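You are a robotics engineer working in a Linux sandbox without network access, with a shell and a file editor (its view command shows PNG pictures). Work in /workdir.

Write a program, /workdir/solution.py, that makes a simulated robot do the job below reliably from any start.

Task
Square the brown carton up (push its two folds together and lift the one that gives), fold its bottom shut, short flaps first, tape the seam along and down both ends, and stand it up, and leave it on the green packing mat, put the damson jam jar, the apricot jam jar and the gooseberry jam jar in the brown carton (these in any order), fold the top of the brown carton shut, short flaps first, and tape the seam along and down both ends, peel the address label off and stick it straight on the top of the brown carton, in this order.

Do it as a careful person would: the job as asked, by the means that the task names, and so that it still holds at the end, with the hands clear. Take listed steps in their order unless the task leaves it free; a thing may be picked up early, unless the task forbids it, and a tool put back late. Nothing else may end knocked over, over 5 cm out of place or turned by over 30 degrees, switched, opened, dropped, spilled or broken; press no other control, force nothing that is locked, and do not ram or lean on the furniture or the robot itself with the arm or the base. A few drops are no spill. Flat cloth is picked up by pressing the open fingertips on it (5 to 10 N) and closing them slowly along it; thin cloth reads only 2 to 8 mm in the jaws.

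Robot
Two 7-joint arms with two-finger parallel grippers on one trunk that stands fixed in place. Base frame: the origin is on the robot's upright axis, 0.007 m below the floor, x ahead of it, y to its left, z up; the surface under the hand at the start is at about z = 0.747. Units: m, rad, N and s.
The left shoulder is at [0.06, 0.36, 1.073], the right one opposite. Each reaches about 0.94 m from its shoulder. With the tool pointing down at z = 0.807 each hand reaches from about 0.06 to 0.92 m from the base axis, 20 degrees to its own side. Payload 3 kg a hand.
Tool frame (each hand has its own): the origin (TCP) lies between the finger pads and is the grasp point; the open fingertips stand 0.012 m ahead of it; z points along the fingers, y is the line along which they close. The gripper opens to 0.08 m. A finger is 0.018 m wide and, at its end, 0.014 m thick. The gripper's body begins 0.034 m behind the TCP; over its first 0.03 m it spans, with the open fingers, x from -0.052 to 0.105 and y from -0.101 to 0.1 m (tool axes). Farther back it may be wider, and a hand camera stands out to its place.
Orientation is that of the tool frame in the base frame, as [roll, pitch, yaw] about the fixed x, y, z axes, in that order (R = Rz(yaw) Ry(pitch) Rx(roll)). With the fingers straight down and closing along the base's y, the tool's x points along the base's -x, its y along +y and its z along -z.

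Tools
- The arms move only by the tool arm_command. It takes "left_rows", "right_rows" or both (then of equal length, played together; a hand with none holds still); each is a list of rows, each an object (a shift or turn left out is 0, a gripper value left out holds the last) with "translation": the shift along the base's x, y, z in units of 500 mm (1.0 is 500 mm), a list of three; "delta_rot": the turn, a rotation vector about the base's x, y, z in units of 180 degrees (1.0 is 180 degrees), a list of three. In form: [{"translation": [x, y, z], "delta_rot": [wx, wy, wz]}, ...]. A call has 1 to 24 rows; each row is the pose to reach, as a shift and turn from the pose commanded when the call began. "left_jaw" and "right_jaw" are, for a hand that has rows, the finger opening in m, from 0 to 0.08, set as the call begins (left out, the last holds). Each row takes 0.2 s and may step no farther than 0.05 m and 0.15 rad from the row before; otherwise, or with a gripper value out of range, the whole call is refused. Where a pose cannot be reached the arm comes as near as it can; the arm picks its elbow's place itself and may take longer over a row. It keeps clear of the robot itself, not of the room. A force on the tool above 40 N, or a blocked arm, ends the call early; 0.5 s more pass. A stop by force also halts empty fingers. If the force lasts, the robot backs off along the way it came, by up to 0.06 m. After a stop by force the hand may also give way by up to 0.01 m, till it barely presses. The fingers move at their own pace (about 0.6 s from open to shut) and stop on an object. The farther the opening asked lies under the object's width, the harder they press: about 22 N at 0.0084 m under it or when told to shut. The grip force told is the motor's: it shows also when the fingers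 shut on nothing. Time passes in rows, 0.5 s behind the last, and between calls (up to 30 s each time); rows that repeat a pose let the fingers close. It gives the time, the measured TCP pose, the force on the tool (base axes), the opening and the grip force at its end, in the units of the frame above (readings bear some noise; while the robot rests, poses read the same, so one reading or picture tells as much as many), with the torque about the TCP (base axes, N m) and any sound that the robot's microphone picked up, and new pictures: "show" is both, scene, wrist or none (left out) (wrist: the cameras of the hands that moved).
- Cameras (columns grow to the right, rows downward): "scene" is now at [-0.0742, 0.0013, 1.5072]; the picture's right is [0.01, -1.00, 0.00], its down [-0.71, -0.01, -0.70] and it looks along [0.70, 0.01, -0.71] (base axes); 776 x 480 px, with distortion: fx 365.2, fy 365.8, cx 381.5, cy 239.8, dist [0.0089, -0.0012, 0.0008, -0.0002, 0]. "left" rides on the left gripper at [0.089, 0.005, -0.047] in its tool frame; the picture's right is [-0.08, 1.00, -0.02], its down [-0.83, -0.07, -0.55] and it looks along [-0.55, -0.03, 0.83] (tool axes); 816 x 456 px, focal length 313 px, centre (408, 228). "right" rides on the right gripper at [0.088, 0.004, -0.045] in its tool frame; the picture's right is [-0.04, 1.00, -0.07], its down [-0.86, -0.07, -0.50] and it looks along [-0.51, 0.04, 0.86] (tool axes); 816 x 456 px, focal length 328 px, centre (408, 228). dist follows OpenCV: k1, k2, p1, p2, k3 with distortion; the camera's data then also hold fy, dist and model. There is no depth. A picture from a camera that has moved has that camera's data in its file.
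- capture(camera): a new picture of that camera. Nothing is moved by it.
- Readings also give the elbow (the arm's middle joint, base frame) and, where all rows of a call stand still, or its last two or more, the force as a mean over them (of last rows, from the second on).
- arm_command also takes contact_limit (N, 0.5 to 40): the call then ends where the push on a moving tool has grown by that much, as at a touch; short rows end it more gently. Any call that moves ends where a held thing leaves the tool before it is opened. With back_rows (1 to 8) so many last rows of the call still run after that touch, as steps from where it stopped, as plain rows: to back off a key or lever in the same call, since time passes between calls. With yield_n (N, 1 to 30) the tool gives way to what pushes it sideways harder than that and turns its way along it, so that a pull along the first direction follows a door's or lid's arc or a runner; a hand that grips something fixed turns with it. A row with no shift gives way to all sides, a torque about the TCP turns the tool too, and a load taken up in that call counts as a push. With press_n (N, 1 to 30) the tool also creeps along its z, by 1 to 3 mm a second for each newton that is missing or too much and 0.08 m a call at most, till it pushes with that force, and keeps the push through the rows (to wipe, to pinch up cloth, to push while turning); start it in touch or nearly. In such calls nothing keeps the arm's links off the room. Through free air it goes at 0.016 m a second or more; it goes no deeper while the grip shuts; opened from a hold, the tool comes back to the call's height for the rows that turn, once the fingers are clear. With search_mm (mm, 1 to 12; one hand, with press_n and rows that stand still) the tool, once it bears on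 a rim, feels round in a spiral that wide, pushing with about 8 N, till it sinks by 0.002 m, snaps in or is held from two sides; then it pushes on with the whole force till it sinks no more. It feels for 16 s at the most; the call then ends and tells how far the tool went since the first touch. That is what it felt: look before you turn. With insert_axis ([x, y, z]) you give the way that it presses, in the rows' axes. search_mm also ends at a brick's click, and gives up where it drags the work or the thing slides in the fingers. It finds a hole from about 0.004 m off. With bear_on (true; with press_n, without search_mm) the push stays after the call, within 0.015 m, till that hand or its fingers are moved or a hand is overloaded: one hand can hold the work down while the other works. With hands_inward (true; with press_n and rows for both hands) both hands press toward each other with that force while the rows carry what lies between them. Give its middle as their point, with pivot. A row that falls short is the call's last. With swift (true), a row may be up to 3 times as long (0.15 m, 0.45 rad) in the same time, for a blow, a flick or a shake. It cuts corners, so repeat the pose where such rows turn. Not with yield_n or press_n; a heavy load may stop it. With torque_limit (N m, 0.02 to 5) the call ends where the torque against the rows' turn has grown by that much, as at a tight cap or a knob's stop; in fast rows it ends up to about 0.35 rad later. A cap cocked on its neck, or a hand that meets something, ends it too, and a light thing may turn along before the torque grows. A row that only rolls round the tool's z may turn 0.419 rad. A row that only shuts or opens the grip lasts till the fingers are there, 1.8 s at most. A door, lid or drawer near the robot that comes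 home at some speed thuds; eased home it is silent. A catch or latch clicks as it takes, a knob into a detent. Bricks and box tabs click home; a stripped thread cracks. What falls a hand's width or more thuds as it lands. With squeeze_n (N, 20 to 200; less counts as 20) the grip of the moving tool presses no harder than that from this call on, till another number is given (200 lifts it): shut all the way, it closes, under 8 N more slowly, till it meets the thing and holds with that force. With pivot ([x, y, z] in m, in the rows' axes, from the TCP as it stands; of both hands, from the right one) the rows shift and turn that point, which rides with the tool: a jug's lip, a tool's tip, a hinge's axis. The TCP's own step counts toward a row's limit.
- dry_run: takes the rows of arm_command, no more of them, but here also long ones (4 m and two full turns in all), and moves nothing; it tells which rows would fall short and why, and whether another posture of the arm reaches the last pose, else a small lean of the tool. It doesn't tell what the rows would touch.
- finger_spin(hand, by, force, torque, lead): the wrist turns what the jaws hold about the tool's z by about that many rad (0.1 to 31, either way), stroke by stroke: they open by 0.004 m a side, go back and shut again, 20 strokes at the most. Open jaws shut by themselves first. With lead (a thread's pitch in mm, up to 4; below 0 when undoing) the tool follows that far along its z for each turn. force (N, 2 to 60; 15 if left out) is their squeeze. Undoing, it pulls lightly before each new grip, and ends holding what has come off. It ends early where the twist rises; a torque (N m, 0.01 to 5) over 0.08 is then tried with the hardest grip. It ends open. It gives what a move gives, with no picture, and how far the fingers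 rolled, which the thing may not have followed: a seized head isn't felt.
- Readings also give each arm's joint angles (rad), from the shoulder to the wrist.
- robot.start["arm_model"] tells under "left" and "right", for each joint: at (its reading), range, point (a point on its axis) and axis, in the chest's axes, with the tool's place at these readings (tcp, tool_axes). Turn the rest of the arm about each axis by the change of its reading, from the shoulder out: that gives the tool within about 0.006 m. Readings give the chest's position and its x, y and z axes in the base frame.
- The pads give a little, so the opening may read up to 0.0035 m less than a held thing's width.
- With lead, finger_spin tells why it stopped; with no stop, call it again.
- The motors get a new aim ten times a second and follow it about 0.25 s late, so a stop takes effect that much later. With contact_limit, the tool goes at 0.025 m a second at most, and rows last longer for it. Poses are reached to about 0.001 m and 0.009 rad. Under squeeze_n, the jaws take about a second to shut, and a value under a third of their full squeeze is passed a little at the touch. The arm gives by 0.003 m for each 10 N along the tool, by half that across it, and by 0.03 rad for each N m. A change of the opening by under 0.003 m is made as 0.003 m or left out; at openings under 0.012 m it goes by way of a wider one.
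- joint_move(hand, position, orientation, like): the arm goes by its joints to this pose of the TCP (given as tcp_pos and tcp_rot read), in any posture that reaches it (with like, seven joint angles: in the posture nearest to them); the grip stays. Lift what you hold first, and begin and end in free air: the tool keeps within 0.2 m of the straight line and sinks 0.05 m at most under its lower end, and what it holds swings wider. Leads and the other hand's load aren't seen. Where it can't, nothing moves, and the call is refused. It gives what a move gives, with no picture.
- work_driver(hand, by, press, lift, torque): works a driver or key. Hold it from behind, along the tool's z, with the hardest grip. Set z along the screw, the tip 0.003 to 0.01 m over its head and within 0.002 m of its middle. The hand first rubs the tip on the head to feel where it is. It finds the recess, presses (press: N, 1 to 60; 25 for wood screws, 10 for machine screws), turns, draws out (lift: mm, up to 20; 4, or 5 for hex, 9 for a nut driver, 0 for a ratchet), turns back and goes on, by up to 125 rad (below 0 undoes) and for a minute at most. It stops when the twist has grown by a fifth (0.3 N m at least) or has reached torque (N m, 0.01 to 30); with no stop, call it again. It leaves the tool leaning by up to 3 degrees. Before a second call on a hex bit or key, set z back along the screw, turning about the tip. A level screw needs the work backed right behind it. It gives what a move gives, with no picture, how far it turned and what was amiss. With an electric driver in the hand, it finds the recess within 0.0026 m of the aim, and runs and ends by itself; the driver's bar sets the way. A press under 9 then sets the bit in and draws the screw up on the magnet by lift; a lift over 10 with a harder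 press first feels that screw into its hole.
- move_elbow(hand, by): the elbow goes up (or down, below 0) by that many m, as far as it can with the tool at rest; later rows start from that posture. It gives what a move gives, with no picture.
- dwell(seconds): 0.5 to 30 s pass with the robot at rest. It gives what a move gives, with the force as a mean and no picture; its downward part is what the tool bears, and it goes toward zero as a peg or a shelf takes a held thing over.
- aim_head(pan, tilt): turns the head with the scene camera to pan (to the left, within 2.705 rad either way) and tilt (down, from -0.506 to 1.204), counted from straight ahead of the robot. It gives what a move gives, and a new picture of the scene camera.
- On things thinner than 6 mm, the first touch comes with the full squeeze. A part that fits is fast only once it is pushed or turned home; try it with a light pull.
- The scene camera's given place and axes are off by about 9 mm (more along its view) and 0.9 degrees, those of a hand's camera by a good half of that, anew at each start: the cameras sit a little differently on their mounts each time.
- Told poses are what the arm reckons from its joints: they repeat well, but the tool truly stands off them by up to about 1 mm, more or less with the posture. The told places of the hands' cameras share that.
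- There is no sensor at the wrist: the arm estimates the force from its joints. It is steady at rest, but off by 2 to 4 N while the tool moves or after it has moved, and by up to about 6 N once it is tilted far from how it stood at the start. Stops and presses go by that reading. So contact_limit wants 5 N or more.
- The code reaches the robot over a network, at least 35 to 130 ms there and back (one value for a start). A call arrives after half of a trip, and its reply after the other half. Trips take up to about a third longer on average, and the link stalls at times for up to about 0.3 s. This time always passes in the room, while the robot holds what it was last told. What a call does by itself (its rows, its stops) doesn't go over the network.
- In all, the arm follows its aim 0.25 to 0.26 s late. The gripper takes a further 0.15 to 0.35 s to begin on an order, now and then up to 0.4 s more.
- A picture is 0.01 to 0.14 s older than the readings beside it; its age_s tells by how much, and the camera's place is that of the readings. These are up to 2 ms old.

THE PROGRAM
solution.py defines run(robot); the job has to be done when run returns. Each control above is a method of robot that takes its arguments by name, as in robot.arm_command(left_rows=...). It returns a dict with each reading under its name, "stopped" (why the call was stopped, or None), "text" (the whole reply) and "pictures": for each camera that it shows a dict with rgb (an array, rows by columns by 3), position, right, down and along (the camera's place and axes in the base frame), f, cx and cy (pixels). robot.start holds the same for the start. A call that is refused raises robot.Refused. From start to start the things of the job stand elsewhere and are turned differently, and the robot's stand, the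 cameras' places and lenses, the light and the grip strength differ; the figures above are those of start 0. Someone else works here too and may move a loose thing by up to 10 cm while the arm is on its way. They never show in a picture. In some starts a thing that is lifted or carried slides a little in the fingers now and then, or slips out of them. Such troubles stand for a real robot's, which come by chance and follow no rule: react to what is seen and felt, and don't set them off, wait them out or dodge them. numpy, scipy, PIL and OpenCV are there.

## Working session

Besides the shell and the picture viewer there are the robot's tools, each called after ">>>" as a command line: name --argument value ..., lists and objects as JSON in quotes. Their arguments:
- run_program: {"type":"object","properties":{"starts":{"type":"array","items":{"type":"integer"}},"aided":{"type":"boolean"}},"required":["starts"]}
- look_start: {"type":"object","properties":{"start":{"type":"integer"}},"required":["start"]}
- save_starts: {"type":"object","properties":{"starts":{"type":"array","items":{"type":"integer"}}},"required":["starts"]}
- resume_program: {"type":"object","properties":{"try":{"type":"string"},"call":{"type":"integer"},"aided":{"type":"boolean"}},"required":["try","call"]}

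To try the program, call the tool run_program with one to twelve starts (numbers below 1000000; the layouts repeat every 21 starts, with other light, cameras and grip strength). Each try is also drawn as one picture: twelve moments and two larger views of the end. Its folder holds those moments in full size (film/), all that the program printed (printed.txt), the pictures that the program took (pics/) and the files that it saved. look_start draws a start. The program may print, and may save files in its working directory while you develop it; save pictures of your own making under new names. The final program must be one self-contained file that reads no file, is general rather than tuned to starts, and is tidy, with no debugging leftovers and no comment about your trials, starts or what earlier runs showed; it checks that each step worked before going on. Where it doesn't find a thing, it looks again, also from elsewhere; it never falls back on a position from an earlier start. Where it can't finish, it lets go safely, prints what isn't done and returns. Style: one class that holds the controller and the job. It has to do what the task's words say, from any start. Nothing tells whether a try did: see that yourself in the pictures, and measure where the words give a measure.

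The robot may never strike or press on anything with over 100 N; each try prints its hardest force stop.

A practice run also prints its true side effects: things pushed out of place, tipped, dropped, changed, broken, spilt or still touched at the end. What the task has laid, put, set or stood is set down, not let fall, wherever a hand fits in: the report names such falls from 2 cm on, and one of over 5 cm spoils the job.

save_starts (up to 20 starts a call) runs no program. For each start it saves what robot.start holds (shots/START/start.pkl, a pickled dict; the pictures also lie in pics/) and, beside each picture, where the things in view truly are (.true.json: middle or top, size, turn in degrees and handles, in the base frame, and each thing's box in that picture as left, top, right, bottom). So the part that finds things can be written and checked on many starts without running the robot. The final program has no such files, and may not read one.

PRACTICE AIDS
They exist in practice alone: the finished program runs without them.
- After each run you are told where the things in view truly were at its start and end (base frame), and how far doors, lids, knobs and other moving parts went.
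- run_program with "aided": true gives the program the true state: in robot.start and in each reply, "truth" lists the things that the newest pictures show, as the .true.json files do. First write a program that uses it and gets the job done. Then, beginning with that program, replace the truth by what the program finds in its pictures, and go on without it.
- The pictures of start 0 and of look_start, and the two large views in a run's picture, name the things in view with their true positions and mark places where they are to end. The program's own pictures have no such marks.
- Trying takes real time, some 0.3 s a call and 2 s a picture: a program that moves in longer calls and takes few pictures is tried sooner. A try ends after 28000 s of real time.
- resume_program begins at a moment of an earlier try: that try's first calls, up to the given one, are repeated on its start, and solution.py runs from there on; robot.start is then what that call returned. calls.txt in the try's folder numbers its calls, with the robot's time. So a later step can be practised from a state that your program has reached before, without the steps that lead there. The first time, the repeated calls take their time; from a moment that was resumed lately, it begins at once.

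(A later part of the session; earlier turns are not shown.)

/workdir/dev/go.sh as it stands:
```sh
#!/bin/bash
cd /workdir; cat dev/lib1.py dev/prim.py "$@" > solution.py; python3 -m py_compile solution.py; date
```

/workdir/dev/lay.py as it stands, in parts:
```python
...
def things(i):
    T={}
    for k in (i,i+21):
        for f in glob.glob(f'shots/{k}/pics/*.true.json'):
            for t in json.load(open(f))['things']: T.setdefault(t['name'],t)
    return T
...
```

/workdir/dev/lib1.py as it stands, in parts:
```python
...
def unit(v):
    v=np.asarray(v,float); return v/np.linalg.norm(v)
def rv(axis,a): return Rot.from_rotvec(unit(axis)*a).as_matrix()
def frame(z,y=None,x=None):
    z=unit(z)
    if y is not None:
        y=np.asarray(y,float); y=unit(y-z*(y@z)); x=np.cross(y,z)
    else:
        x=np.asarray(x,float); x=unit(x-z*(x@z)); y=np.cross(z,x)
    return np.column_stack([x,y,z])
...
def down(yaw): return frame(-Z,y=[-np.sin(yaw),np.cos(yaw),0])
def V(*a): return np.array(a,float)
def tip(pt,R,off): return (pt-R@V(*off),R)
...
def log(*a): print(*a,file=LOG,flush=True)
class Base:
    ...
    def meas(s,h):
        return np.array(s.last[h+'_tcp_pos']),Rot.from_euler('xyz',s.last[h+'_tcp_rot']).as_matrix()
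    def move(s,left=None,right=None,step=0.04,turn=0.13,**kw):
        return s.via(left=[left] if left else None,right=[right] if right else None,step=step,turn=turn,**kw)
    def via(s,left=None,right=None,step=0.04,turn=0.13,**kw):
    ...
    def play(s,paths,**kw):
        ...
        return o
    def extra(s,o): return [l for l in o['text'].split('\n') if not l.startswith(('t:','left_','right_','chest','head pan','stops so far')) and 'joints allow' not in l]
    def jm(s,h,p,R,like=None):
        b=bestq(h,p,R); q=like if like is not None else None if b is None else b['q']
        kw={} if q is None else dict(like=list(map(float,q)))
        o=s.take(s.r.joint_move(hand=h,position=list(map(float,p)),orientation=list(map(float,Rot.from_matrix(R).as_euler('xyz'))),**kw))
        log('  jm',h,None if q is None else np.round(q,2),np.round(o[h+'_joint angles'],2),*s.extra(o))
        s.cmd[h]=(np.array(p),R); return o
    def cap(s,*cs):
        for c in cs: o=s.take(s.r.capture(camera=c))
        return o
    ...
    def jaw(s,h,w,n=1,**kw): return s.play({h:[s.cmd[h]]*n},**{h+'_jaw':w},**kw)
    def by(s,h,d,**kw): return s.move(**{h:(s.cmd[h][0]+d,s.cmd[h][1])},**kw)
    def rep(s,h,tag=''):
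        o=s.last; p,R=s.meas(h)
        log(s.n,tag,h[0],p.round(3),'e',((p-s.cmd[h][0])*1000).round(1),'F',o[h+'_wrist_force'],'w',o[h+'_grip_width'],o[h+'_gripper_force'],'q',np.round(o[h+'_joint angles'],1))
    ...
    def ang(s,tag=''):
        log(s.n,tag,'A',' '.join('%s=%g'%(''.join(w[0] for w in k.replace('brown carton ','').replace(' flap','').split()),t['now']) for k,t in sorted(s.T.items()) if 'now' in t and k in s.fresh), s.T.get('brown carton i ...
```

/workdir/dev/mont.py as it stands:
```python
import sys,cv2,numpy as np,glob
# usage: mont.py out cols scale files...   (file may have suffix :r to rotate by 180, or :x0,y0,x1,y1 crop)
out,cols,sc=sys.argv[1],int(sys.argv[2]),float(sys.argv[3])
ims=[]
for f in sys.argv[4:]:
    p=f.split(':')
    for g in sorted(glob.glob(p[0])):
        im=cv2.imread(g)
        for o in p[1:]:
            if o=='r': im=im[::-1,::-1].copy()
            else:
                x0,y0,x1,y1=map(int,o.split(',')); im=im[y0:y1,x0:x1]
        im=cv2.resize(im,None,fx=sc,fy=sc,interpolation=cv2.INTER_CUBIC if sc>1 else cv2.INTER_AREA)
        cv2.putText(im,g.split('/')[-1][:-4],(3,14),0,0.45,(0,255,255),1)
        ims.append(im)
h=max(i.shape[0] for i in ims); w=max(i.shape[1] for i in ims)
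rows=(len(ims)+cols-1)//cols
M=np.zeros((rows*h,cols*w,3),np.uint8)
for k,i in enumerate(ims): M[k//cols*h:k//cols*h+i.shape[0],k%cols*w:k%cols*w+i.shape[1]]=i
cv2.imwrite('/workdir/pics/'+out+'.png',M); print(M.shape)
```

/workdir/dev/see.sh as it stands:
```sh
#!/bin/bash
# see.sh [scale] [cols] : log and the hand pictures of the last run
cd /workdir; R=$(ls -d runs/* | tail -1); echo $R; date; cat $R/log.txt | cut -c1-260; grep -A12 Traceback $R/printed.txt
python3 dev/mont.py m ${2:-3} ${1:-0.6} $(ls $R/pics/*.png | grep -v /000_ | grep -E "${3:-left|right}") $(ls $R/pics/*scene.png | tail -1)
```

View /workdir/pics/lay.png

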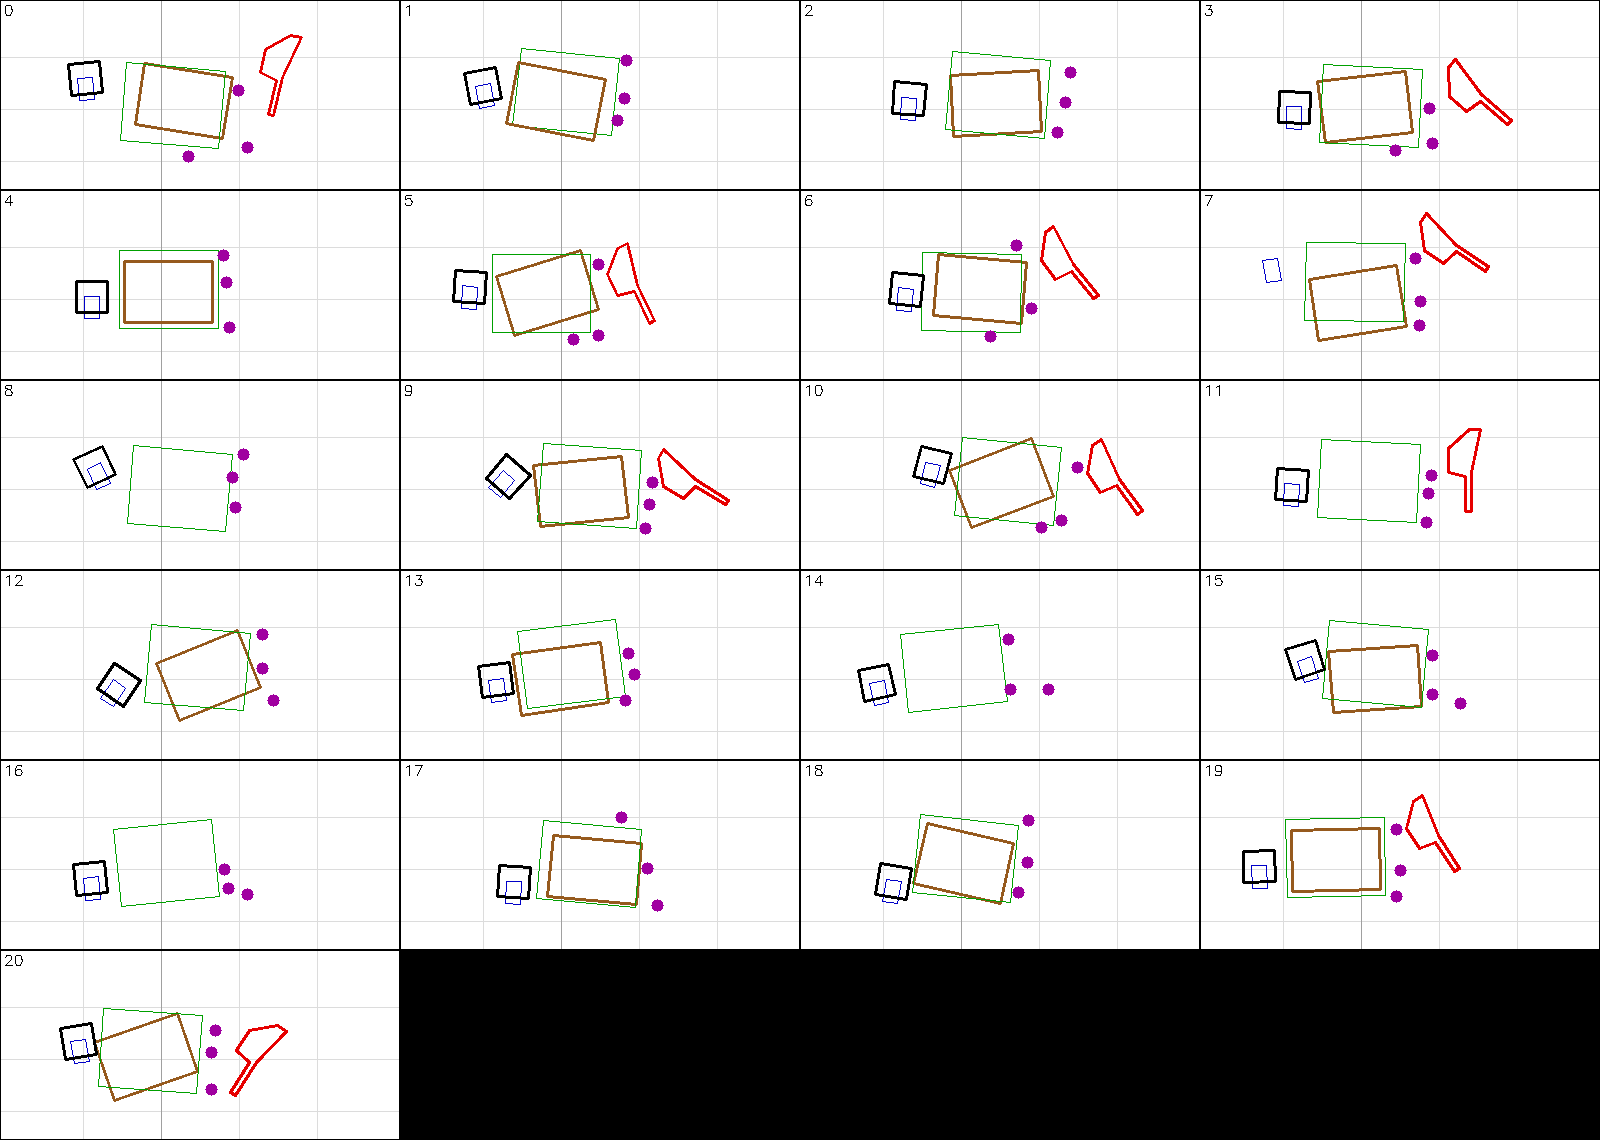

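```bash
cd /workdir && python3 - <<'EOF'
import sys; sys.path.insert(0,'dev')
from lay import things
S={}
for i in range(21):
    for n,t in things(i).items():
        if 'size' in t: S.setdefault(n,set()).add(tuple(t['size']))
for n,v in S.items(): print(n,sorted(v)[:1],sorted(v)[-1:],len(v))
EOF
sed -n '/^def run/,$p' runs/009_start21/solution.py; cut -c1-150 runs/009_start21/log.txt | head -40; cat dev/e5.py
```

```text
brown carton [(0.2, 0.096, 0.004)] [(0.2, 0.096, 0.004)] 1
green packing mat [(0.38, 0.3)] [(0.38, 0.3)] 1
damson jam jar [(0.048, 0.048, 0.061)] [(0.052, 0.052, 0.065)] 16
brown carton inside [(0.188, 0.128)] [(0.188, 0.128)] 1
apricot jam jar [(0.048, 0.048, 0.061)] [(0.052, 0.052, 0.065)] 16
gooseberry jam jar [(0.048, 0.048, 0.061)] [(0.052, 0.052, 0.065)] 16
address label [(0.058, 0.087, 0.0)] [(0.058, 0.087, 0.0)] 1
label feeder [(0.12, 0.118, 0.075)] [(0.12, 0.118, 0.075)] 1
red tape gun [(0.307, 0.125, 0.058)] [(0.307, 0.125, 0.058)] 1
def run(robot):
    s=Base(robot); s.cap('scene'); zt=s.T['green packing mat']['top'][2]
    c=s.T['brown carton inside']; yaw=(c['yaw']+90)*D; a=V(np.cos(yaw),np.sin(yaw),0); l=np.cross(Z,a)
    O=V(*c['top'][:2],zt)+0.042*a
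    def P(x,y,z): return O+a*x+l*y+Z*z
    def RL(t): return frame(-Z*np.cos(t)-l*np.sin(t),x=l)
    def RR(t): return frame(-Z*np.cos(t)+l*np.sin(t),x=-l)
    C=(-0.009,0,0.012)
    def go(yl,hl,yr,hr,**k): s.move(left=tip(P(0,yl,hl),RL(tl*D),C),right=tip(P(0,yr,hr),RR(tr*D),C),step=0.004,**k)
    tl,tr,hl,hr=(8,4,0.003,0.008)
    go(0.106,hl,-0.246,hr); go(0.094,hl,-0.234,hr)
    def arc(t0,t1):
        Rr=[];Ll=[]
        for t in np.linspace(t0,t1,int(abs(t1-t0)/2)+1)[1:]*D:
            k=min(1,t/0.6)
            Rr.append(tip(P(0,-0.094-0.005*k-0.14*np.cos(t),0.003+0.14*np.sin(t)-0.004*k),RR(tr*D),C))
            Ll.append(tip(P(0,0.094+0.005*k,hl+0.004*k),RL((8+10*k)*D),C))
        s.play(dict(right=Rr,left=Ll)); s.hold('right'); s.rep('right'); s.rep('left'); s.cap('right'); s.ang(t1)
    arc(2,15); arc(15,40); arc(40,30); arc(30,20); arc(20,60); arc(60,75); s.cap('left','scene'); arc(75,55); arc(55,35); arc(35,15)
    robot.dwell(seconds=10); s.cap('scene'); s.ang()
5  r [ 0.664 -0.277  0.796] e [ 0.1 -4.   0.6] F [0.2, -8.7, 0.4] w 0.0498 0.1
5  l [0.684 0.08  0.761] e [ 1.9  4.8 -0.5] F [0.8, 10.3, -1.7] w 0.0503 0.9
6 15 A bb=0 bw=171.9 ft=0.1 lb=0 lt=0 lw=8.1 rb=-0 rt=-0 rw=8.1 [0.636, -0.026, 0.825] -93.0
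8  r [ 0.666 -0.25   0.848] e [ 0.5 -2.2  1.2] F [1.9, -3.1, 0.8] w 0.0498 0.1
8  l [0.684 0.082 0.762] e [ 1.3  3.  -0.8] F [2.0, 6.0, -3.1] w 0.05 0.7
9 40 A bb=0 bt=0 bw=141.4 lb=0 lt=0 lw=38.6 rb=-0 rt=-0 rw=38.6 [0.634, -0.029, 0.822] -93.0
11  r [ 0.666 -0.263  0.829] e [ 1.  -1.8  1.2] F [-1.4, -2.5, 3.6] w 0.0498 0.1
11  l [0.684 0.081 0.762] e [ 1.2  2.9 -0.5] F [1.6, 6.3, -2.6] w 0.05 0.0
12 30 A bb=0 bt=0 bw=150.9 lb=0 lt=0 lw=29.1 rb=-0 rt=-0 rw=29.1 [0.634, -0.029, 0.822] -93.0
14  r [ 0.665 -0.273  0.808] e [ 0.3 -2.6  1.4] F [0.5, -4.2, 2.1] w 0.0498 0.0
14  l [0.684 0.08  0.761] e [ 1.2  3.7 -0.4] F [0.4, 9.3, -1.7] w 0.05 0.0
15 20 A bb=0 bt=0 bw=160.5 lb=0 lt=0 lw=19.5 rb=-0 rt=-0 rw=19.5 [0.634, -0.03, 0.821] -93.0
17  r [ 0.669 -0.213  0.882] e [ 1.1 -2.   3.6] F [0.5, -5.1, 6.3] w 0.0498 0.0
17  l [0.684 0.082 0.762] e [ 1.5  3.2 -0.7] F [0.7, 9.3, -2.7] w 0.05 0.5
18 60 A bb=0 bt=0 bw=120.2 lb=0 lt=0 lw=59.8 rb=-0 rt=-0 rw=59.8 [0.635, -0.03, 0.822] -93.0
20  r [ 0.671 -0.181  0.896] e [ 1.6 -4.4  3.7] F [1.2, -9.1, 6.9] w 0.0498 0.1
20  l [0.685 0.085 0.763] e [2.2 5.8 0.2] F [1.3, 13.2, -1.7] w 0.05 0.1
21 75 A bb=0 bt=0 bw=105.7 lb=0 lt=0 lw=74.4 rb=-0 rt=-0 rw=74.4 [0.635, -0.031, 0.823] -93.0
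25  r [ 0.668 -0.223  0.876] e [ 1.4 -1.7  4. ] F [1.2, -3.2, 8.5] w 0.0498 0.1
25  l [0.684 0.081 0.762] e [ 1.3  2.4 -0.2] F [2.0, 7.4, -3.5] w 0.05 0.0
26 55 A bb=0 bt=0 bw=124.8 fb=0.1 ft=0.2 lb=0 lt=0 lw=55.3 rb=-0 rt=-0 rw=55.2 [0.635, -0.031, 0.823] -93.0
28  r [ 0.667 -0.258  0.839] e [ 1.5 -2.3  1.7] F [1.2, -4.6, 4.3] w 0.0498 0.1
28  l [0.684 0.081 0.762] e [ 1.   1.9 -0.1] F [1.7, 6.3, -3.0] w 0.05 0.1
29 35 A bb=0 bt=0 bw=145.7 fb=0.1 ft=0.2 lb=0 lt=0 lw=34.3 rb=-0 rt=-0 rw=34.3 [0.635, -0.031, 0.823] -93.0
31  r [ 0.665 -0.276  0.797] e [ 0.9 -3.2  1.5] F [0.5, -6.0, 4.5] w 0.0498 0.1
31  l [0.684 0.079 0.761] e [ 1.2  4.  -0.6] F [1.1, 6.4, 0.4] w 0.05 0.2
32 15 A bb=0 bt=0 bw=165.6 fb=0.1 ft=0.2 lb=0 lt=0 lw=14.4 rb=-0 rt=-0 rw=14.4 [0.635, -0.031, 0.823] -93.0
33  A bb=0 bt=0 bw=165.6 fb=0.1 ft=0.2 lb=0 lt=0 lw=14.4 rb=-0 rt=-0 rw=14.4 [0.634, -0.029, 0.821] -93.0
def run(robot):
    s=Base(robot); zt=0.747
    yaw=-13*D; G0=np.column_stack([V(np.cos(yaw),np.sin(yaw),0),V(-np.sin(yaw),np.cos(yaw),0),Z])
    ro=V(0.828,-0.441,0.776)+G0@V(0.152,-0.050,0)
    t=25*D
    Rh=frame(V(np.sin(t),0,-np.cos(t)),y=Y); ph=V(-0.186,0.034,0)
    def hand(p,G): return (p+G@ph,G@Rh)
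    def gun(d,phi):
        phi=phi*D; gx=-np.cos(phi)*d-np.sin(phi)*Z; gz=np.cross(Z,d); return np.column_stack([gx,np.cross(gz,gx),gz])
    s.via(right=[hand(ro+0.12*Z,G0),hand(ro+0.02*Z,G0)],right_jaw=0.05); s.move(right=hand(ro,G0),step=0.005); s.rep('right')
    s.jaw('right',0,squeeze_n=200); s.rep('right')
    s.move(right=hand(ro+0.15*Z,G0),step=0.02); s.hold('right'); s.rep('right'); s.cap('right','scene'); s.tr('gun')
    d=-X
    p=V(0.77,-0.15,zt+0.012+0.012)
    s.via(right=[hand(V(0.85,-0.25,0.95),gun(d,20)),hand(p+0.03*Z,gun(d,50))]); s.hold('right'); s.rep('right'); log(s.last['right_joint angles'])
    s.jm('left',V(0.68,0.02,0.9),frame(-Z,x=Y))
    s.move(left=(V(0.68,0.02,0.79),frame(V(0,-0.2,-1),x=Y))); s.move(left=(V(0.68,0.02,0.767),frame(V(0,-0.2,-1),x=Y)),step=0.005); s.rep('left')
    s.cap('left','scene'); s.tr('gun')
    s.move(right=hand(p-0.02*Z,gun(d,50)),step=0.004,contact_limit=5); s.hold('right'); s.rep('right','touch'); s.cap('left','scene'); s.tr('gun','tape')
    for i in range(4):
        s.by('right',0.03*d,step=0.006); s.hold('right'); s.rep('right'); s.cap('scene'); s.tr('tape')
    s.by('right',0.04*Z,step=0.006); s.hold('right'); s.rep('right'); s.cap('scene'); s.tr('tape')
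    s.by('left',0.1*Z); s.move(left=s.campose('left',V(0.68,0.06,0.9),V(0.68,-0.15,0.8),-Z)); s.cap('left'); s.tr('tape')
```

```bash
cd /workdir
cat > dev/prim.py <<'EOF'
SG={'left':1,'right':-1}
def flat(v): return unit(V(v[0],v[1],0))
def hd(a): return V(np.cos(a),np.sin(a),0)
def wrap(a): return (a+np.pi)%(2*np.pi)-np.pi
class Fail(Exception): pass
def pivots(th):
    u=V(-np.cos(th),np.sin(th),0); n=V(-np.sin(th),-np.cos(th),0); P={}
    for e,g in(('top',1),('bottom',-1)):
        P['front '+e]=(V(0,-0.0718,0.048*g),-g*X); P['back '+e]=(V(0,-0.0682,0.048*g)+0.14*u,g*X)
        P['right '+e]=(V(-0.1,-0.07,0.0443*g)+0.07*u+0.0018*n,-g*u); P['left '+e]=(V(0.1,-0.07,0.0443*g)+0.07*u-0.0018*n,g*u)
    return P
class Job(Base):
    def box(s,*cams):
        s.fresh=set(); s.cap(*(cams or ('scene',)))
        for n,f in(('left',lambda a:a),('right',lambda a:a),('back',lambda a:180-a)):
            if 'brown carton %s wall'%n in s.fresh: s.th=f(s.T['brown carton %s wall'%n]['now'])*D
        th=getattr(s,'th',np.pi/2); A=[];B=[]
        for k,(p,ax) in pivots(th).items():
            n='brown carton '+k+' flap'
            if n in s.fresh:
                t=s.T[n]
                for e in(-0.05,0.05): A.append(p+e*ax); B.append(V(*t['pivot'])+e*V(*t['axis']))
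        s.ang()
        if len(A)<6: log('   box unseen'); return getattr(s,'c',None),getattr(s,'B',None)
        A=np.array(A);B=np.array(B); R,e=Rot.align_vectors(B-B.mean(0),A-A.mean(0)); R=R.as_matrix()
        o=B.mean(0)-R@A.mean(0); s.O=o+R@V(0,-0.0718,0)
        s.c,s.B=o+R@V(-0.07*np.cos(th),0.07*np.sin(th)-0.07,0),R
        log('   box',s.c,'l',R[:,0].round(2),'a',R[:,2].round(2),'res %.3f'%e)
        return s.c,s.B
    def both(s,f,args,**kw):
        return s.via(left=[f('left',*a) for a in args],right=[f('right',*a) for a in args],**kw)
    def rep2(s,tag=''): s.rep('left',tag); s.rep('right',tag)
    def F(s,h): return V(*s.last[h+'_wrist_force'])
    def rest(s,*hs):
        for h in hs or SG: s.jm(h,V(0.42,SG[h]*0.42,1.08),down(0))
    def survey(s):
        s.rest(); s.box()
        m=s.T['green packing mat']; s.mat=V(*m['top']); s.zt=s.mat[2]; s.ma=hd((m['yaw']+90)*D); s.ml=np.cross(Z,s.ma)
        if 'red tape gun' not in s.T:
            s.move(right=(s.mat+V(-0.1,-0.35,0.3),down(0))); s.cap('right')
        if 'label feeder' not in s.T: s.cap('left')
        g=s.T['red tape gun']; s.G0=rv(Z,g['yaw']*D); s.ro=V(*g['centre'])+s.G0@V(0.152,-0.05,0)
        f=s.T['label feeder']; s.feeder=V(*f['centre']); s.fR=rv(Z,(f['yaw']+90)*D)
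        s.jars={n:V(*t['centre']) for n,t in s.T.items() if n.endswith('jam jar')}
        log('STATE',{k:np.round(getattr(s,k),4).tolist() for k in('mat','zt','ma','ml','G0','ro','feeder','fR')})
    def gun_gap(s,P):
        q=(P-s.ro)@s.G0
        return np.min([np.hypot(q[:,0]-x,q[:,1]-y)-r for x,y,r in[(-0.111,0.063,0.056),(-0.05,0.035,0.04),(-0.01,0.015,0.028)]+[(x,0.034,0.015) for x in np.linspace(-0.29,-0.17,6)]],0)
    def feeder_gap(s,P):
        q=abs((P-s.feeder)@s.fR+V(0.012,0,0))[:,:2]-V(0.072,0.06)
        return np.linalg.norm(np.maximum(q,0),axis=1)+np.minimum(q.max(1),0)
    def park(s):
        cand=np.array([s.mat+s.ma*x+s.ml*y for x in np.arange(-0.17,0.1,0.01) for y in np.arange(-0.64,-0.46,0.01)]); cand=cand[s.gun_gap(cand)>0.085]
        for n in sorted(s.jars,key=lambda n:s.jars[n][1]):
            c=s.jars[n]; to=cand[np.argmin(cand@(s.ma*2+s.ml))]; cand=cand[np.linalg.norm(cand-to,axis=1)>0.078]
            oth=[v for k,v in s.jars.items() if k!=n]
            def yaw(p):
                def sc(a):
                    f=np.array([p+hd(a+np.pi/2)*e for e in(-0.05,0.05)])
                    return min(0.03,min(np.hypot(*(f-o)[:,:2].T).min() for o in oth)-0.026,s.gun_gap(f).min())-0.004*abs(a+0.3)
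                return max(np.arange(-60,121,10)*D,key=sc)
            g=V(c[0],c[1],s.zt+0.05); t=V(to[0],to[1],s.zt+0.0505); R=down(yaw(c)); R2=down(yaw(to))
            s.via(right=[(g+0.1*Z,R),(g,R)],right_jaw=0.08); s.jaw('right',0,squeeze_n=200); s.rep('right',n)
            s.via(right=[(g+0.08*Z,R),(t+0.08*Z,R2),(t+0.01*Z,R2)]); s.move(right=(t,R2),step=0.005); s.rep('right',n); s.jaw('right',0.08); s.by('right',0.1*Z)
            s.jars[n]=to
    def touch(s,h,d,limit=6):
        o=s.by(h,d,step=0.003,contact_limit=limit); return s.meas(h)[0] if o['stopped'] else None
    def station(s):
        body=[(a,l) for a in np.linspace(-0.118,0.118,7) for l in(0.155,-0.29)]+[(a,l) for a in(-0.035,0,0.035) for l in(0.19,0.225,-0.33,-0.36)]
        best=None
        for x in np.arange(-0.15,0.06,0.01):
            for y in np.arange(-0.1,0.13,0.01):
                for yaw in np.arange(-16,17,4)*D:
                    a=hd(yaw); l=np.cross(Z,a); O=s.mat+s.ma*x+s.ml*y; P=O+np.array(body)@np.array([a,l])
                    g=min(s.feeder_gap(P).min(),s.gun_gap(P).min()+0.015,0.03)
                    sc=g-0.03*abs(yaw)-0.05*abs(x+0.08)-0.02*abs(y-0.05)
                    if best is None or sc>best[0]: best=(sc,g,O,yaw)
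        log('station',best); return best[2:]
    def drag(s):
        O,yaw=s.station()
        for i in range(4):
            s.box('scene','right'); a=flat(s.B[:,2]); y0=np.arctan2(a[1],a[0]); dy=wrap(yaw-y0)
            if abs(dy)<4*D and np.linalg.norm((s.O-O)[:2])<0.01: return
            m=s.O-0.06*np.cross(Z,a); m[2]=s.zt; m2=O-0.06*hd(yaw+np.pi/2)
            h0=wrap(2*(y0+dy/2+np.pi/2-1.0))/2+1.0-dy/2
            s.via(right=[(m+0.12*Z,down(h0)),(m+0.035*Z,down(h0))],right_jaw=0.08)
            p=s.touch('right',-0.025*Z); m[2]=m2[2]=p[2]-0.0045; s.move(right=(m,down(h0))); s.rep('right','press')
            n=int(abs(dy)/(35*D)+0.7); way=[(m+(m2-m)*k,down(h0+np.clip(dy,-0.15,0.15)*k*(n<2))) for k in(0.5,1)]; h1=h0+np.clip(dy,-0.15,0.15)*(n<2)
            way+=[(m2+0.025*(hd(2*np.pi*n*k+np.pi)+X),down(h1+(h0+dy-h1)*k)) for k in np.linspace(0,1,12*n+1)[1:]]
            s.via(right=way,step=0.014); s.rep('right','dragged'); s.by('right',0.22*Z)
    def square(s):
        a=flat(s.B[:,2]); l=np.cross(Z,a); O=V(s.O[0],s.O[1],s.zt); dz={'left':0,'right':0}
        def P(h,y,z,t): return tip(O+l*y+Z*(z+dz[h]),frame(-Z*np.cos(t*D)-SG[h]*l*np.sin(t*D),x=SG[h]*l),(-0.009,0,0.012))
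        for h,y,t in(('right',-0.252,4),('left',0.112,8)):
            s.jm(h,*P(h,y,0.15,t)); s.move(**{h:P(h,y,0.012,t),h+'_jaw':0.05},step=0.03)
            p=s.touch(h,-0.025*Z); dz[h]=p[2]-P(h,y,0,t)[0][2]; s.move(**{h:P(h,y,0.001,t)}); log('dz',h,dz[h])
        dz['left']-=0.0015; dz['right']-=0.0005
        s.move(left=P('left',0.107,0.002,8),right=P('right',-0.247,0.009,4)); s.move(left=P('left',0.093,0.002,8),right=P('right',-0.232,0.009,4),step=0.004); s.rep2('pinch')
        def at(h,t):
            k=min(1,t*D/0.6); sh=-0.035*np.clip((t-25)/45,0,1)
            if h=='left': return P(h,0.093+0.006*k+sh+np.interp(t,(68,84,92),(0,0.012,0.024)),0.002+0.005*k,8+10*k)
            return P(h,-0.092-0.007*k-0.14*np.cos(t*D)+sh,0.004+0.14*np.sin(t*D)-0.005*k+np.interp(t,(100,135),(0,0.002)),4)
        for t0,t1 in((2,16),(16,50),(50,92)):
            s.play({h:[at(h,t) for t in np.arange(t0+2,t1+1,2)] for h in SG}); s.rep2('arc'); s.box('right')
        p,R=s.cmd['left']; s.via(left=[(p+0.01*l,R),(p+0.02*l+0.1*Z,R),(p+0.17*l+0.17*Z,R)])
        s.play(dict(right=[at('right',t) for t in np.arange(94,135,2)])); s.rep('right'); s.box()
        s.by('right',0.03*Z-0.03*l,step=0.006); s.by('right',0.1*Z-0.15*l,step=0.02); s.box()
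    def flip(s,c,l,grip,rho,turn,c2,lift,tau=(20,20),jaw=0.07,bite=0.006):
        # c centre, l axis (to the left), grip offset (forward, up) from the centre; rho hands' roll (toward the robot +), turn: + takes the top away
        f=np.cross(l,Z)
        def pose(h,gap,k,cc):
            o=SG[h]*l; Q=rv(l,turn*k*D); t=(tau[0]+k*(tau[1]-tau[0]))*D
            R0=Q@rv(l,-rho*D)@frame(-o,x=Z); R=Q@rv(l,-rho*D)@frame(-o*np.cos(t)-Z*np.sin(t),x=Z)
            e=0.0085*np.sign(t)
            return tip(cc+Q@(f*grip[0]+Z*grip[1])+o*(0.1045+gap)+R0[:,0]*e,R,(e,0,0.0115))
        for h in SG: s.jm(h,*pose(h,0.06,0,c+0.12*Z))
        s.both(pose,[(0.035,0,c)],left_jaw=jaw,right_jaw=jaw); s.rep2('beside'); f0=(s.F('left')-s.F('right'))@l/2
        s.both(pose,[(-bite,0,c)],step=0.006); s.rep2('squeeze')
        ks=np.linspace(0,1,13)
        way=[(-bite,0,c+0.008*Z)]+[(-bite,k,c+(c2-c)*k+Z*(0.008+lift*np.sin(np.pi*k)**0.8)) for k in ks[1:-1]]+[(-bite,1,c2+0.008*Z)]
        for w in (way[:1],way[1:3],way[3:6],way[6:9],way[9:]):
            o=s.both(pose,w,step=0.008,turn=0.05); fs=(s.F('left')-s.F('right'))@l/2-f0; log('squeeze',fs); s.box()
            if o['stopped'] or fs<4:
                k,cc=w[-1][1:]; s.both(pose,[(0.05,k,cc)],step=0.005); s.both(pose,[(0.08,k,cc+0.1*Z)]); s.box(); return False
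        s.both(pose,[(-bite,1,c2)],step=0.004); s.rep2('down')
        s.both(pose,[(0.03,1,c2)],step=0.008); s.both(pose,[(0.06,1,c2+0.12*Z)]); s.box(); return True
    def flip1(s):
        for i in range(3):
            if s.flip(s.c,flat(s.B[:,0]),(0,0.015),40,90,V(0.65,s.mat[1]-0.02,s.zt+0.119),0.04): return
        raise Fail('flip')
    def fold(s,c,e,half,rim,path,tilt=30,jaw=0.08,first=True,step=0.008):
        # both hands push the flaps at +-e; path: (outward of the hinge, above it) of the inner finger's inner tip edge
        def pose(h,o,z):
            out=SG[h]*e
            R=frame(-Z*np.cos(tilt*D)-out*np.sin(tilt*D),y=e)
            return tip(V(c[0],c[1],rim+z)+out*(half+o),R,(0,-SG[h]*jaw/2,0.012))
        if first:
            for h in SG: s.jm(h,*pose(h,path[0][0],0.16))
            s.both(pose,path[:1],left_jaw=jaw,right_jaw=jaw)
        s.both(pose,path,step=step); s.rep2('fold')
EOF
sed -i "s/, s.T.get('brown carton inside',{}).get('top'),s.T.get('brown carton inside',{}).get('yaw'))/)/" dev/lib1.py
cat > dev/e8.py <<'EOF'
def run(robot):
    s=Job(robot); s.survey(); s.park(); s.drag(); s.square(); s.flip1()
EOF
dev/go.sh dev/e8.py
```

```text
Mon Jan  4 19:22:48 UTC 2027
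```

>>> run_program --starts '[0]' --aided true

```text
start 0: the program crashed; ended at 165 s after 95 calls; force stops 0; side effects: none; picture: runs/019_start0/film.png
truly, at the start (base frame, m): brown carton middle [0.743, -0.018, 0.749], turned -99.0 degrees; green packing mat top [0.713, -0.044, 0.747], turned -95.0 degrees; damson jam jar middle [0.518, -0.104, 0.779], turned 65.0 degrees; brown carton inside top [0.701, -0.011, 0.82], turned -99.0 degrees; apricot jam jar middle [0.553, -0.331, 0.779], turned 151.0 degrees; gooseberry jam jar middle [0.771, -0.297, 0.779], turned -94.0 degrees; address label middle [0.778, 0.288, 0.822], turned -85.0 degrees; brown carton right bottom flap middle [0.636, -0.173, 0.751], turned to -0.0 degrees (shut 90.0, open 0.0); brown carton back bottom flap middle [0.637, -0.142, 0.757], turned to 0.0 degrees (shut 90.0, open 0.0); brown carton right wall middle [0.715, -0.186, 0.751], turned to 2.0 degrees (shut 90.0, open 0.0); brown carton back wall middle [0.72, -0.156, 0.757], turned to 178.0 degrees (shut 90.0, open 0.0); brown carton left bottom flap middle [0.669, 0.025, 0.755], turned to 0.0 degrees (shut 90.0, open 0.0); label feeder middle [0.818, 0.292, 0.784], turned -85.0 degrees; brown carton front bottom flap middle [0.66, -0.004, 0.749], turned to 0.0 degrees (shut 90.0, open 0.0); brown carton left wall middle [0.748, 0.012, 0.755], turned to 2.0 degrees (shut 90.0, open 0.0); brown carton back top flap middle [0.803, -0.17, 0.757], turned to 0.0 degrees (shut 90.0, open 0.0)
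truly, at the end (base frame, m): brown carton middle [0.637, 0.028, 0.749], turned -76.0 degrees; green packing mat top [0.713, -0.044, 0.747], turned -95.0 degrees; damson jam jar middle [0.503, -0.508, 0.779], turned 31.0 degrees; brown carton inside top [0.596, 0.018, 0.82], turned -76.0 degrees; apricot jam jar middle [0.488, -0.667, 0.779], turned 151.0 degrees; gooseberry jam jar middle [0.495, -0.588, 0.779], turned -125.0 degrees; address label middle [0.778, 0.288, 0.822], turned -85.0 degrees; brown carton left wall middle [0.617, 0.106, 0.818], turned to 71.9 degrees (shut 90.0, open 0.0); brown carton left top flap middle [0.695, 0.125, 0.818], turned to 0.0 degrees (shut 90.0, open 0.0); brown carton right wall middle [0.666, -0.091, 0.817], turned to 71.9 degrees (shut 90.0, open 0.0); brown carton left bottom flap middle [0.54, 0.087, 0.818], turned to 0.0 degrees (shut 90.0, open 0.0); brown carton right bottom flap middle [0.589, -0.111, 0.816], turned to 0.0 degrees (shut 90.0, open 0.0); brown carton back wall middle [0.647, -0.014, 0.885], turned to 108.1 degrees (shut 90.0, open 0.0); brown carton right top flap middle [0.744, -0.072, 0.816], turned to -0.0 degrees (shut 90.0, open 0.0); brown carton back bottom flap middle [0.566, -0.034, 0.885], turned to 0.2 degrees (shut 90.0, open 0.0); brown carton back top flap middle [0.728, 0.006, 0.885], turned to 0.1 degrees (shut 90.0, open 0.0)
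truly, parts that move: brown carton right bottom flap turns from 90 (shut) to 0 (open) degrees: -0 at the start, -0 to -0 on the way, 0 at the end; brown carton back bottom flap turns from 90 (shut) to 0 (open) degrees: 0 at the start, 0 to 0.2 on the way, 0.2 at the end; brown carton right wall turns from 90 (shut) to 0 (open) degrees: 2 at the start, 2 to 135 on the way, 71.9 at the end; brown carton back wall turns from 90 (shut) to 0 (open) degrees: 178 at the start, 45 to 178 on the way, 108.1 at the end; brown carton left bottom flap turns from 90 (shut) to 0 (open) degrees: 0 at the start, 0 to 0 on the way, 0 at the end; brown carton front bottom flap turns from 90 (shut) to 0 (open) degrees: 0 at the start, 0 to 0 on the way, 0 at the end; brown carton left wall turns from 90 (shut) to 0 (open) degrees: 2 at the start, 2 to 135 on the way, 71.9 at the end; brown carton back top flap turns from 90 (shut) to 0 (open) degrees: 0 at the start, 0 to 0.1 on the way, 0.1 at the end
Traceback (most recent call last):
  File "solution.py", line 282, in run
    s=Job(robot); s.survey(); s.park(); s.drag(); s.square(); s.flip1()
                                                              ~~~~~~~^^
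  File "solution.py", line 270, in flip1
    raise Fail('flip')
<run_path>.Fail: flip
```

```bash
cd /workdir && dev/see.sh 0.55 3 | grep -v jm | cut -c1-112
```

```text
runs/019_start0
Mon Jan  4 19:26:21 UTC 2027
3  A 
   box unseen
STATE {'mat': [0.713, -0.044, 0.747], 'zt': 0.747, 'ma': [0.9962, -0.0872, 0.0], 'ml': [0.0872, 0.9962, -0.0], '
7 apricot jam jar r [ 0.553 -0.331  0.799] e [-0.1 -0.1  1.6] F [1.0, 0.9, 3.7] w 0.0425 20.1 q [-0.   0.4  0.1 
9 apricot jam jar r [ 0.488 -0.667  0.801] e [-0.1  0.1  3.1] F [-2.2, 1.1, 6.6] w 0.0406 21.6 q [-0.5  0.4 -0.1
13 gooseberry jam jar r [ 0.771 -0.297  0.8  ] e [-0.2  0.2  3. ] F [-1.9, -1.1, 5.7] w 0.0409 22.2 q [ 0.1  0.9
15 gooseberry jam jar r [ 0.494 -0.587  0.8  ] e [-0.8 -0.   2.6] F [-2.8, -0.5, 6.2] w 0.0409 22.0 q [-0.3  0.4
19 damson jam jar r [ 0.519 -0.104  0.8  ] e [1.  0.4 3.1] F [-1.4, -2.1, 11.1] w 0.0409 22.2 q [ 0.3  0.4  0.2 
21 damson jam jar r [ 0.502 -0.507  0.8  ] e [ 0.6 -0.   2.7] F [-0.1, -0.4, 4.0] w 0.0409 21.4 q [-0.2  0.3 -0.
station (np.float64(0.029999999999999992), 0.03, array([0.6377, 0.0128, 0.747 ]), np.float64(0.0))
25  A bb=0 bw=178 rb=-0 rt=-0 rw=2
   box [ 0.6785 -0.262   0.7516] l [-0.41 -0.91 -0.  ] a [ 0.91 -0.41 -0.08] res 0.155
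  ! 27 stopped in row 4 (right hand): the force on the tool changed by as much as was asked; the commanded pose 
28 press r [ 0.626 -0.381  0.774] e [ 0.4 -0.1  1.8] F [-0.6, 1.1, 3.5] w 0.0794 0.1 q [-0.2  0.6  0.1  2.1 -0.1
30 dragged r [ 0.638 -0.048  0.772] e [ 0.  -0.3 -0.3] F [1.6, 0.2, -0.1] w 0.08 0.0 q [ 0.3  0.8  0.2  1.8 -0.3
33  A bb=0 bt=0 bw=178 fb=0 ft=0 lb=0 lt=0 lw=2 rb=-0
   box [ 0.7315 -0.0866  0.753 ] l [0.17 0.99 0.  ] a [ 0.99 -0.17  0.  ] res 0.246
  ! 35 stopped in row 7 (right hand): the force on the tool changed by as much as was asked; the commanded pose 
36 press r [ 0.734 -0.076  0.771] e [0.9 0.4 4.4] F [0.0, 0.9, 9.5] w 0.0797 0.0 q [ 0.2  1.   0.2  1.3 -0.2  0.
37 dragged r [ 0.639 -0.048  0.771] e [ 1.5 -0.3  4.3] F [2.8, 0.0, 8.5] w 0.0794 0.0 q [ 0.3  0.8  0.2  1.7 -0.
40  A bb=0 bt=0 bw=178 fb=0 ft=0 lb=0 lt=0 lw=2
   box [ 0.6399 -0.0578  0.753 ] l [0.03 1.   0.  ] a [ 1.   -0.03  0.  ] res 0.200
  ! 43 stopped in row 6 (right hand): the force on the tool changed by as much as was asked; the commanded pose 
dz right 0.0013570396605793178
  ! 47 stopped in row 6 (left hand): the force on the tool changed by as much as was asked; the commanded pose n
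dz left 0.0028693410837417055
50 pinch l [0.646 0.123 0.761] e [ 0.9  7.2 -0.2] F [-1.1, 13.4, 2.0] w 0.0502 0.1 q [ 0.1  0.7  0.2  1.9 -0.1  
50 pinch r [ 0.636 -0.237  0.768] e [ 1.2 -7.1  0.3] F [0.6, -11.4, 1.5] w 0.0499 0.1 q [ 0.   0.6  0.2  2.  -0.
51 arc l [0.645 0.125 0.761] e [ 0.1  5.9 -1.5] F [-0.2, 9.3, 0.6] w 0.0499 0.1 q [ 0.   0.8  0.3  1.9 -0.   0.4
51 arc r [ 0.636 -0.232  0.799] e [ 0.8 -4.6 -0.6] F [0.3, -9.4, 1.4] w 0.0499 0.1 q [ 0.   0.6  0.2  2.1 -0.1  
52  A bb=0 bt=0 bw=169.2 lb=0 lt=0 lw=10.8 rb=-0 rt=-0 rw=10.8
   box [ 0.6399 -0.0544  0.7688] l [ 0.03  1.   -0.02] a [ 1.   -0.03 -0.  ] res 0.283
53 arc l [0.644 0.107 0.762] e [ 0.1  3.4 -1.7] F [0.3, 4.6, -0.2] w 0.0499 0.1 q [-0.   0.8  0.4  1.9  0.   0.4
53 arc r [ 0.637 -0.208  0.866] e [ 0.7 -1.9  1.1] F [0.3, -4.6, 1.5] w 0.0499 0.1 q [ 0.   0.4  0.2  2.1 -0.1  
54  A bb=0 bt=0 bw=130.5 lb=0 lt=0 lw=49.5 rb=-0 rt=-0 rw=49.5
   box [ 0.6396 -0.0522  0.8049] l [0.03 1.   0.02] a [ 1.   -0.03  0.  ] res 0.283
55 arc l [0.646 0.117 0.765] e [1.  4.4 1.2] F [-2.6, 9.3, 5.1] w 0.0499 0.0 q [-0.1  0.8  0.4  1.9  0.   0.4 -1
55 arc r [ 0.64  -0.13   0.902] e [ 2.1 -2.8  3.8] F [-0.7, -6.2, 8.0] w 0.0499 0.0 q [ 0.1  0.4  0.3  2.  -0.1 
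56  A bb=0 bt=0 bw=89.9 lb=0 lt=0 lw=90.2 rb=-0 rt=-0 rw=90.2
   box [ 0.6417 -0.0204  0.8204] l [0.03 1.   0.  ] a [ 1.   -0.03  0.  ] res 0.283
58  r [ 0.642 -0.035  0.863] e [ 1.1 -0.4  2.4] F [1.0, -0.8, 5.0] w 0.0499 0.1 q [ 0.3  0.6  0.3  1.8 -0.1  0.7
59  A bb=0 bt=0 bw=45 fb=0 ft=0 lw=135 rb=-0 rt=-0 rw=135
   box [0.6424 0.0249 0.7999] l [ 0.03  1.   -0.  ] a [ 1.   -0.03  0.  ] res 0.200
62  A bb=0 bt=0 bw=100.7 lb=0 lw=79.3 rb=-0 rt=-0 rw=79.3
   box [ 0.6404 -0.0237  0.8194] l [0.03 1.   0.  ] a [ 1.   -0.03 -0.  ] res 0.245
65 beside l [0.643 0.129 0.838] e [-0.1 -0.1  0.3] F [-0.2, 1.4, 2.5] w 0.0701 0.0 q [ 0.2  0.7 -0.1  2.   1.8  
65 beside r [ 0.633 -0.177  0.839] e [ 0.6 -0.2  1. ] F [-0.4, -0.4, 1.5] w 0.0698 0.1 q [ 0.3  0.6 -0.3  2.1  1
66 squeeze l [0.642 0.095 0.838] e [0.6 6.9 0.5] F [-2.5, 11.3, 4.0] w 0.0698 0.0 q [ 0.3  0.7 -0.1  2.   1.8  1
66 squeeze r [ 0.635 -0.141  0.84 ] e [ 1.  -5.3  2.1] F [-0.1, -10.2, 3.9] w 0.0701 0.2 q [ 0.4  0.6 -0.3  2.1 
squeeze 9.784437797848607
68  A bb=0 bt=0 bw=90.7 fb=0 lb=0 lt=0 lw=89.3 rb=-0 rt=-0 rw=89.3
   box [ 0.6411 -0.023   0.8265] l [0.02 1.   0.  ] a [ 1.   -0.02 -0.  ] res 0.283
squeeze 0.29312772755152805
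70  A bb=0.1 bt=0 bw=112.3 lb=0 lt=0 lw=67.7 rb=-0 rt=-0 rw=67.7
   box [ 0.6358 -0.0246  0.843 ] l [-0.04  0.97 -0.23] a [1.   0.04 0.  ] res 0.283
73  A bb=0.1 bt=0 bw=110 lb=0 lt=0 lw=70 rb=-0 rt=-0 rw=70
   box [ 0.6372 -0.0104  0.8165] l [-0.06  1.   -0.  ] a [ 1.    0.06 -0.  ] res 0.283
76 beside l [0.625 0.142 0.834] e [ 0.5  0.1 -0.6] F [-1.6, 0.2, 1.1] w 0.0701 0.1 q [ 0.3  0.6 -0.2  2.1  1.9  
76 beside r [ 0.644 -0.164  0.835] e [ 0.4 -0.3  0.2] F [2.1, 0.4, 0.5] w 0.0698 0.1 q [ 0.   0.7  0.   2.   1.6
77 squeeze l [0.627 0.107 0.836] e [0.  6.  0.6] F [-3.6, 12.2, 4.6] w 0.0698 0.0 q [ 0.3  0.6 -0.1  2.1  1.9  1
77 squeeze r [ 0.643 -0.129  0.836] e [ 1.8 -6.1  1.4] F [2.4, -10.4, 3.4] w 0.0704 0.9 q [ 0.1  0.7  0.1  2.   
squeeze 10.688183068894434
79  A bb=0.1 bt=0 bw=91.4 lb=0 lt=0 lw=88.6 rb=-0 rt=-0 rw=88.6
   box [ 0.6392 -0.01    0.8267] l [-0.08  1.    0.  ] a [ 1.    0.08 -0.01] res 0.283
squeeze 1.5529657256642997
81  A bb=0.1 bt=0.1 bw=113.9 lb=0 lt=0 lw=66.1 rb=0 rt=-0 rw=66.1
   box [ 0.6497 -0.0095  0.8393] l [-0.16  0.97 -0.2 ] a [ 0.99  0.16 -0.01] res 0.283
84  A bb=0.1 bt=0.1 bw=110.6 lb=0 lt=0 lw=69.4 rb=0 rt=-0 rw=69.4
   box [0.6441 0.0001 0.8159] l [-0.13  0.99  0.  ] a [0.99 0.13 0.  ] res 0.283
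87 beside l [0.621 0.151 0.835] e [-0.5 -0.2  0.6] F [0.5, 1.5, 2.4] w 0.0701 0.0 q [-0.2  0.6  0.3  2.1  1.8  1
87 beside r [ 0.661 -0.152  0.836] e [-0.5  0.1  1.3] F [-0.3, 1.9, 2.1] w 0.0698 0.1 q [-0.2  0.8  0.3  1.9  1.
88 squeeze l [0.626 0.117 0.835] e [-0.7  5.8  1. ] F [-5.2, 12.3, 6.6] w 0.0698 0.2 q [-0.1  0.6  0.3  2.1  1.9
88 squeeze r [ 0.658 -0.117  0.837] e [ 2.5 -5.8  2.3] F [0.9, -8.4, 4.1] w 0.0704 1.2 q [-0.1  0.8  0.3  1.9  1
squeeze 9.6659707327454
90  A bb=0.1 bt=0.1 bw=91.5 lb=0 lt=0 lw=88.5 rb=0 rt=-0 rw=88.5
   box [0.6464 0.     0.8264] l [-0.15  0.99  0.  ] a [ 0.99  0.15 -0.  ] res 0.283
squeeze 0.8449864043234323
92  A bb=0.2 bt=0.1 bw=114 lb=0 lt=0 lw=66 rb=0 rt=-0 rw=66
   box [ 0.6435 -0.0024  0.8386] l [-0.23  0.95 -0.2 ] a [ 0.97  0.24 -0.  ] res 0.283
95  A bb=0.2 bt=0.1 bw=108.1 lb=0 lt=0 lw=71.9 rb=0 rt=-0 rw=71.9
   box [0.6414 0.0076 0.8169] l [-0.24  0.97  0.  ] a [ 0.97  0.24 -0.01] res 0.283
Traceback (most recent call last):
  File "solution.py", line 282, in run
    s=Job(robot); s.survey(); s.park(); s.drag(); s.square(); s.flip1()
                                                              ~~~~~~~^^
  File "solution.py", line 270, in flip1
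    raise Fail('flip')
<run_path>.Fail: flip
(792, 1347, 3)
```

```bash
cd /workdir && python3 - <<'EOF'
p=open('dev/prim.py').read()
p=p.replace("+0.0018*n,-g*u)","+0.0018*n,g*u)").replace("-0.0018*n,g*u)","-0.0018*n,-g*u)")
p=p.replace("s.zt+0.05); t=V(to[0],to[1],s.zt+0.0505)","s.zt+0.056); t=V(to[0],to[1],s.zt+0.0565)")
p+='''    def state0(s):
        s.mat=V(0.713,-0.044,0.747); s.zt=0.747; s.ma=hd(-5*D); s.ml=np.cross(Z,s.ma); s.G0=rv(Z,-13*D); s.ro=V(0.828,-0.441,0.776)+s.G0@V(0.152,-0.05,0); s.feeder=V(0.818,0.292,0.784); s.fR=rv(Z,5*D)
'''
open('dev/prim.py','w').write(p)
l=open('dev/lib1.py').read()
l=l.replace("and 'joints allow' not in l]","and 'joints allow' not in l and 'as was asked' not in l]")
open('dev/lib1.py','w').write(l)
EOF
cat > dev/e7.py <<'EOF'
def run(robot):
    s=Job(robot); s.state0(); zt=s.zt
    for h,y in(('left',0.27),('right',-0.28)):
      for t in(0,-20):
        def P(x,z): return tip(V(x,y,zt+z),frame(-Z*np.cos(t*D)-SG[h]*Y*np.sin(t*D),x=SG[h]*Y),(0.0085*(t<0),0,0.012))
        if t==0: s.jm(h,*P(0.6,0.15))
        s.move(**{h:P(0.6,0.012)}); s.move(**{h:P(0.6,-0.008)},step=0.004); s.rep(h,'press%d'%t)
        for x in(0.63,0.57):
            s.move(**{h:P(x,-0.008)},step=0.004); s.rep(h,'slide')
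        s.move(**{h:P(0.6,0.1)})
    s.box()
    s.flip(s.c,flat(s.B[:,0]),(0,0.022),35,90,V(0.65,s.mat[1]-0.02,s.zt+0.119),0.04,tau=(0,0))
EOF
dev/go.sh dev/e7.py
```

```text
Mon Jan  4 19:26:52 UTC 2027
```

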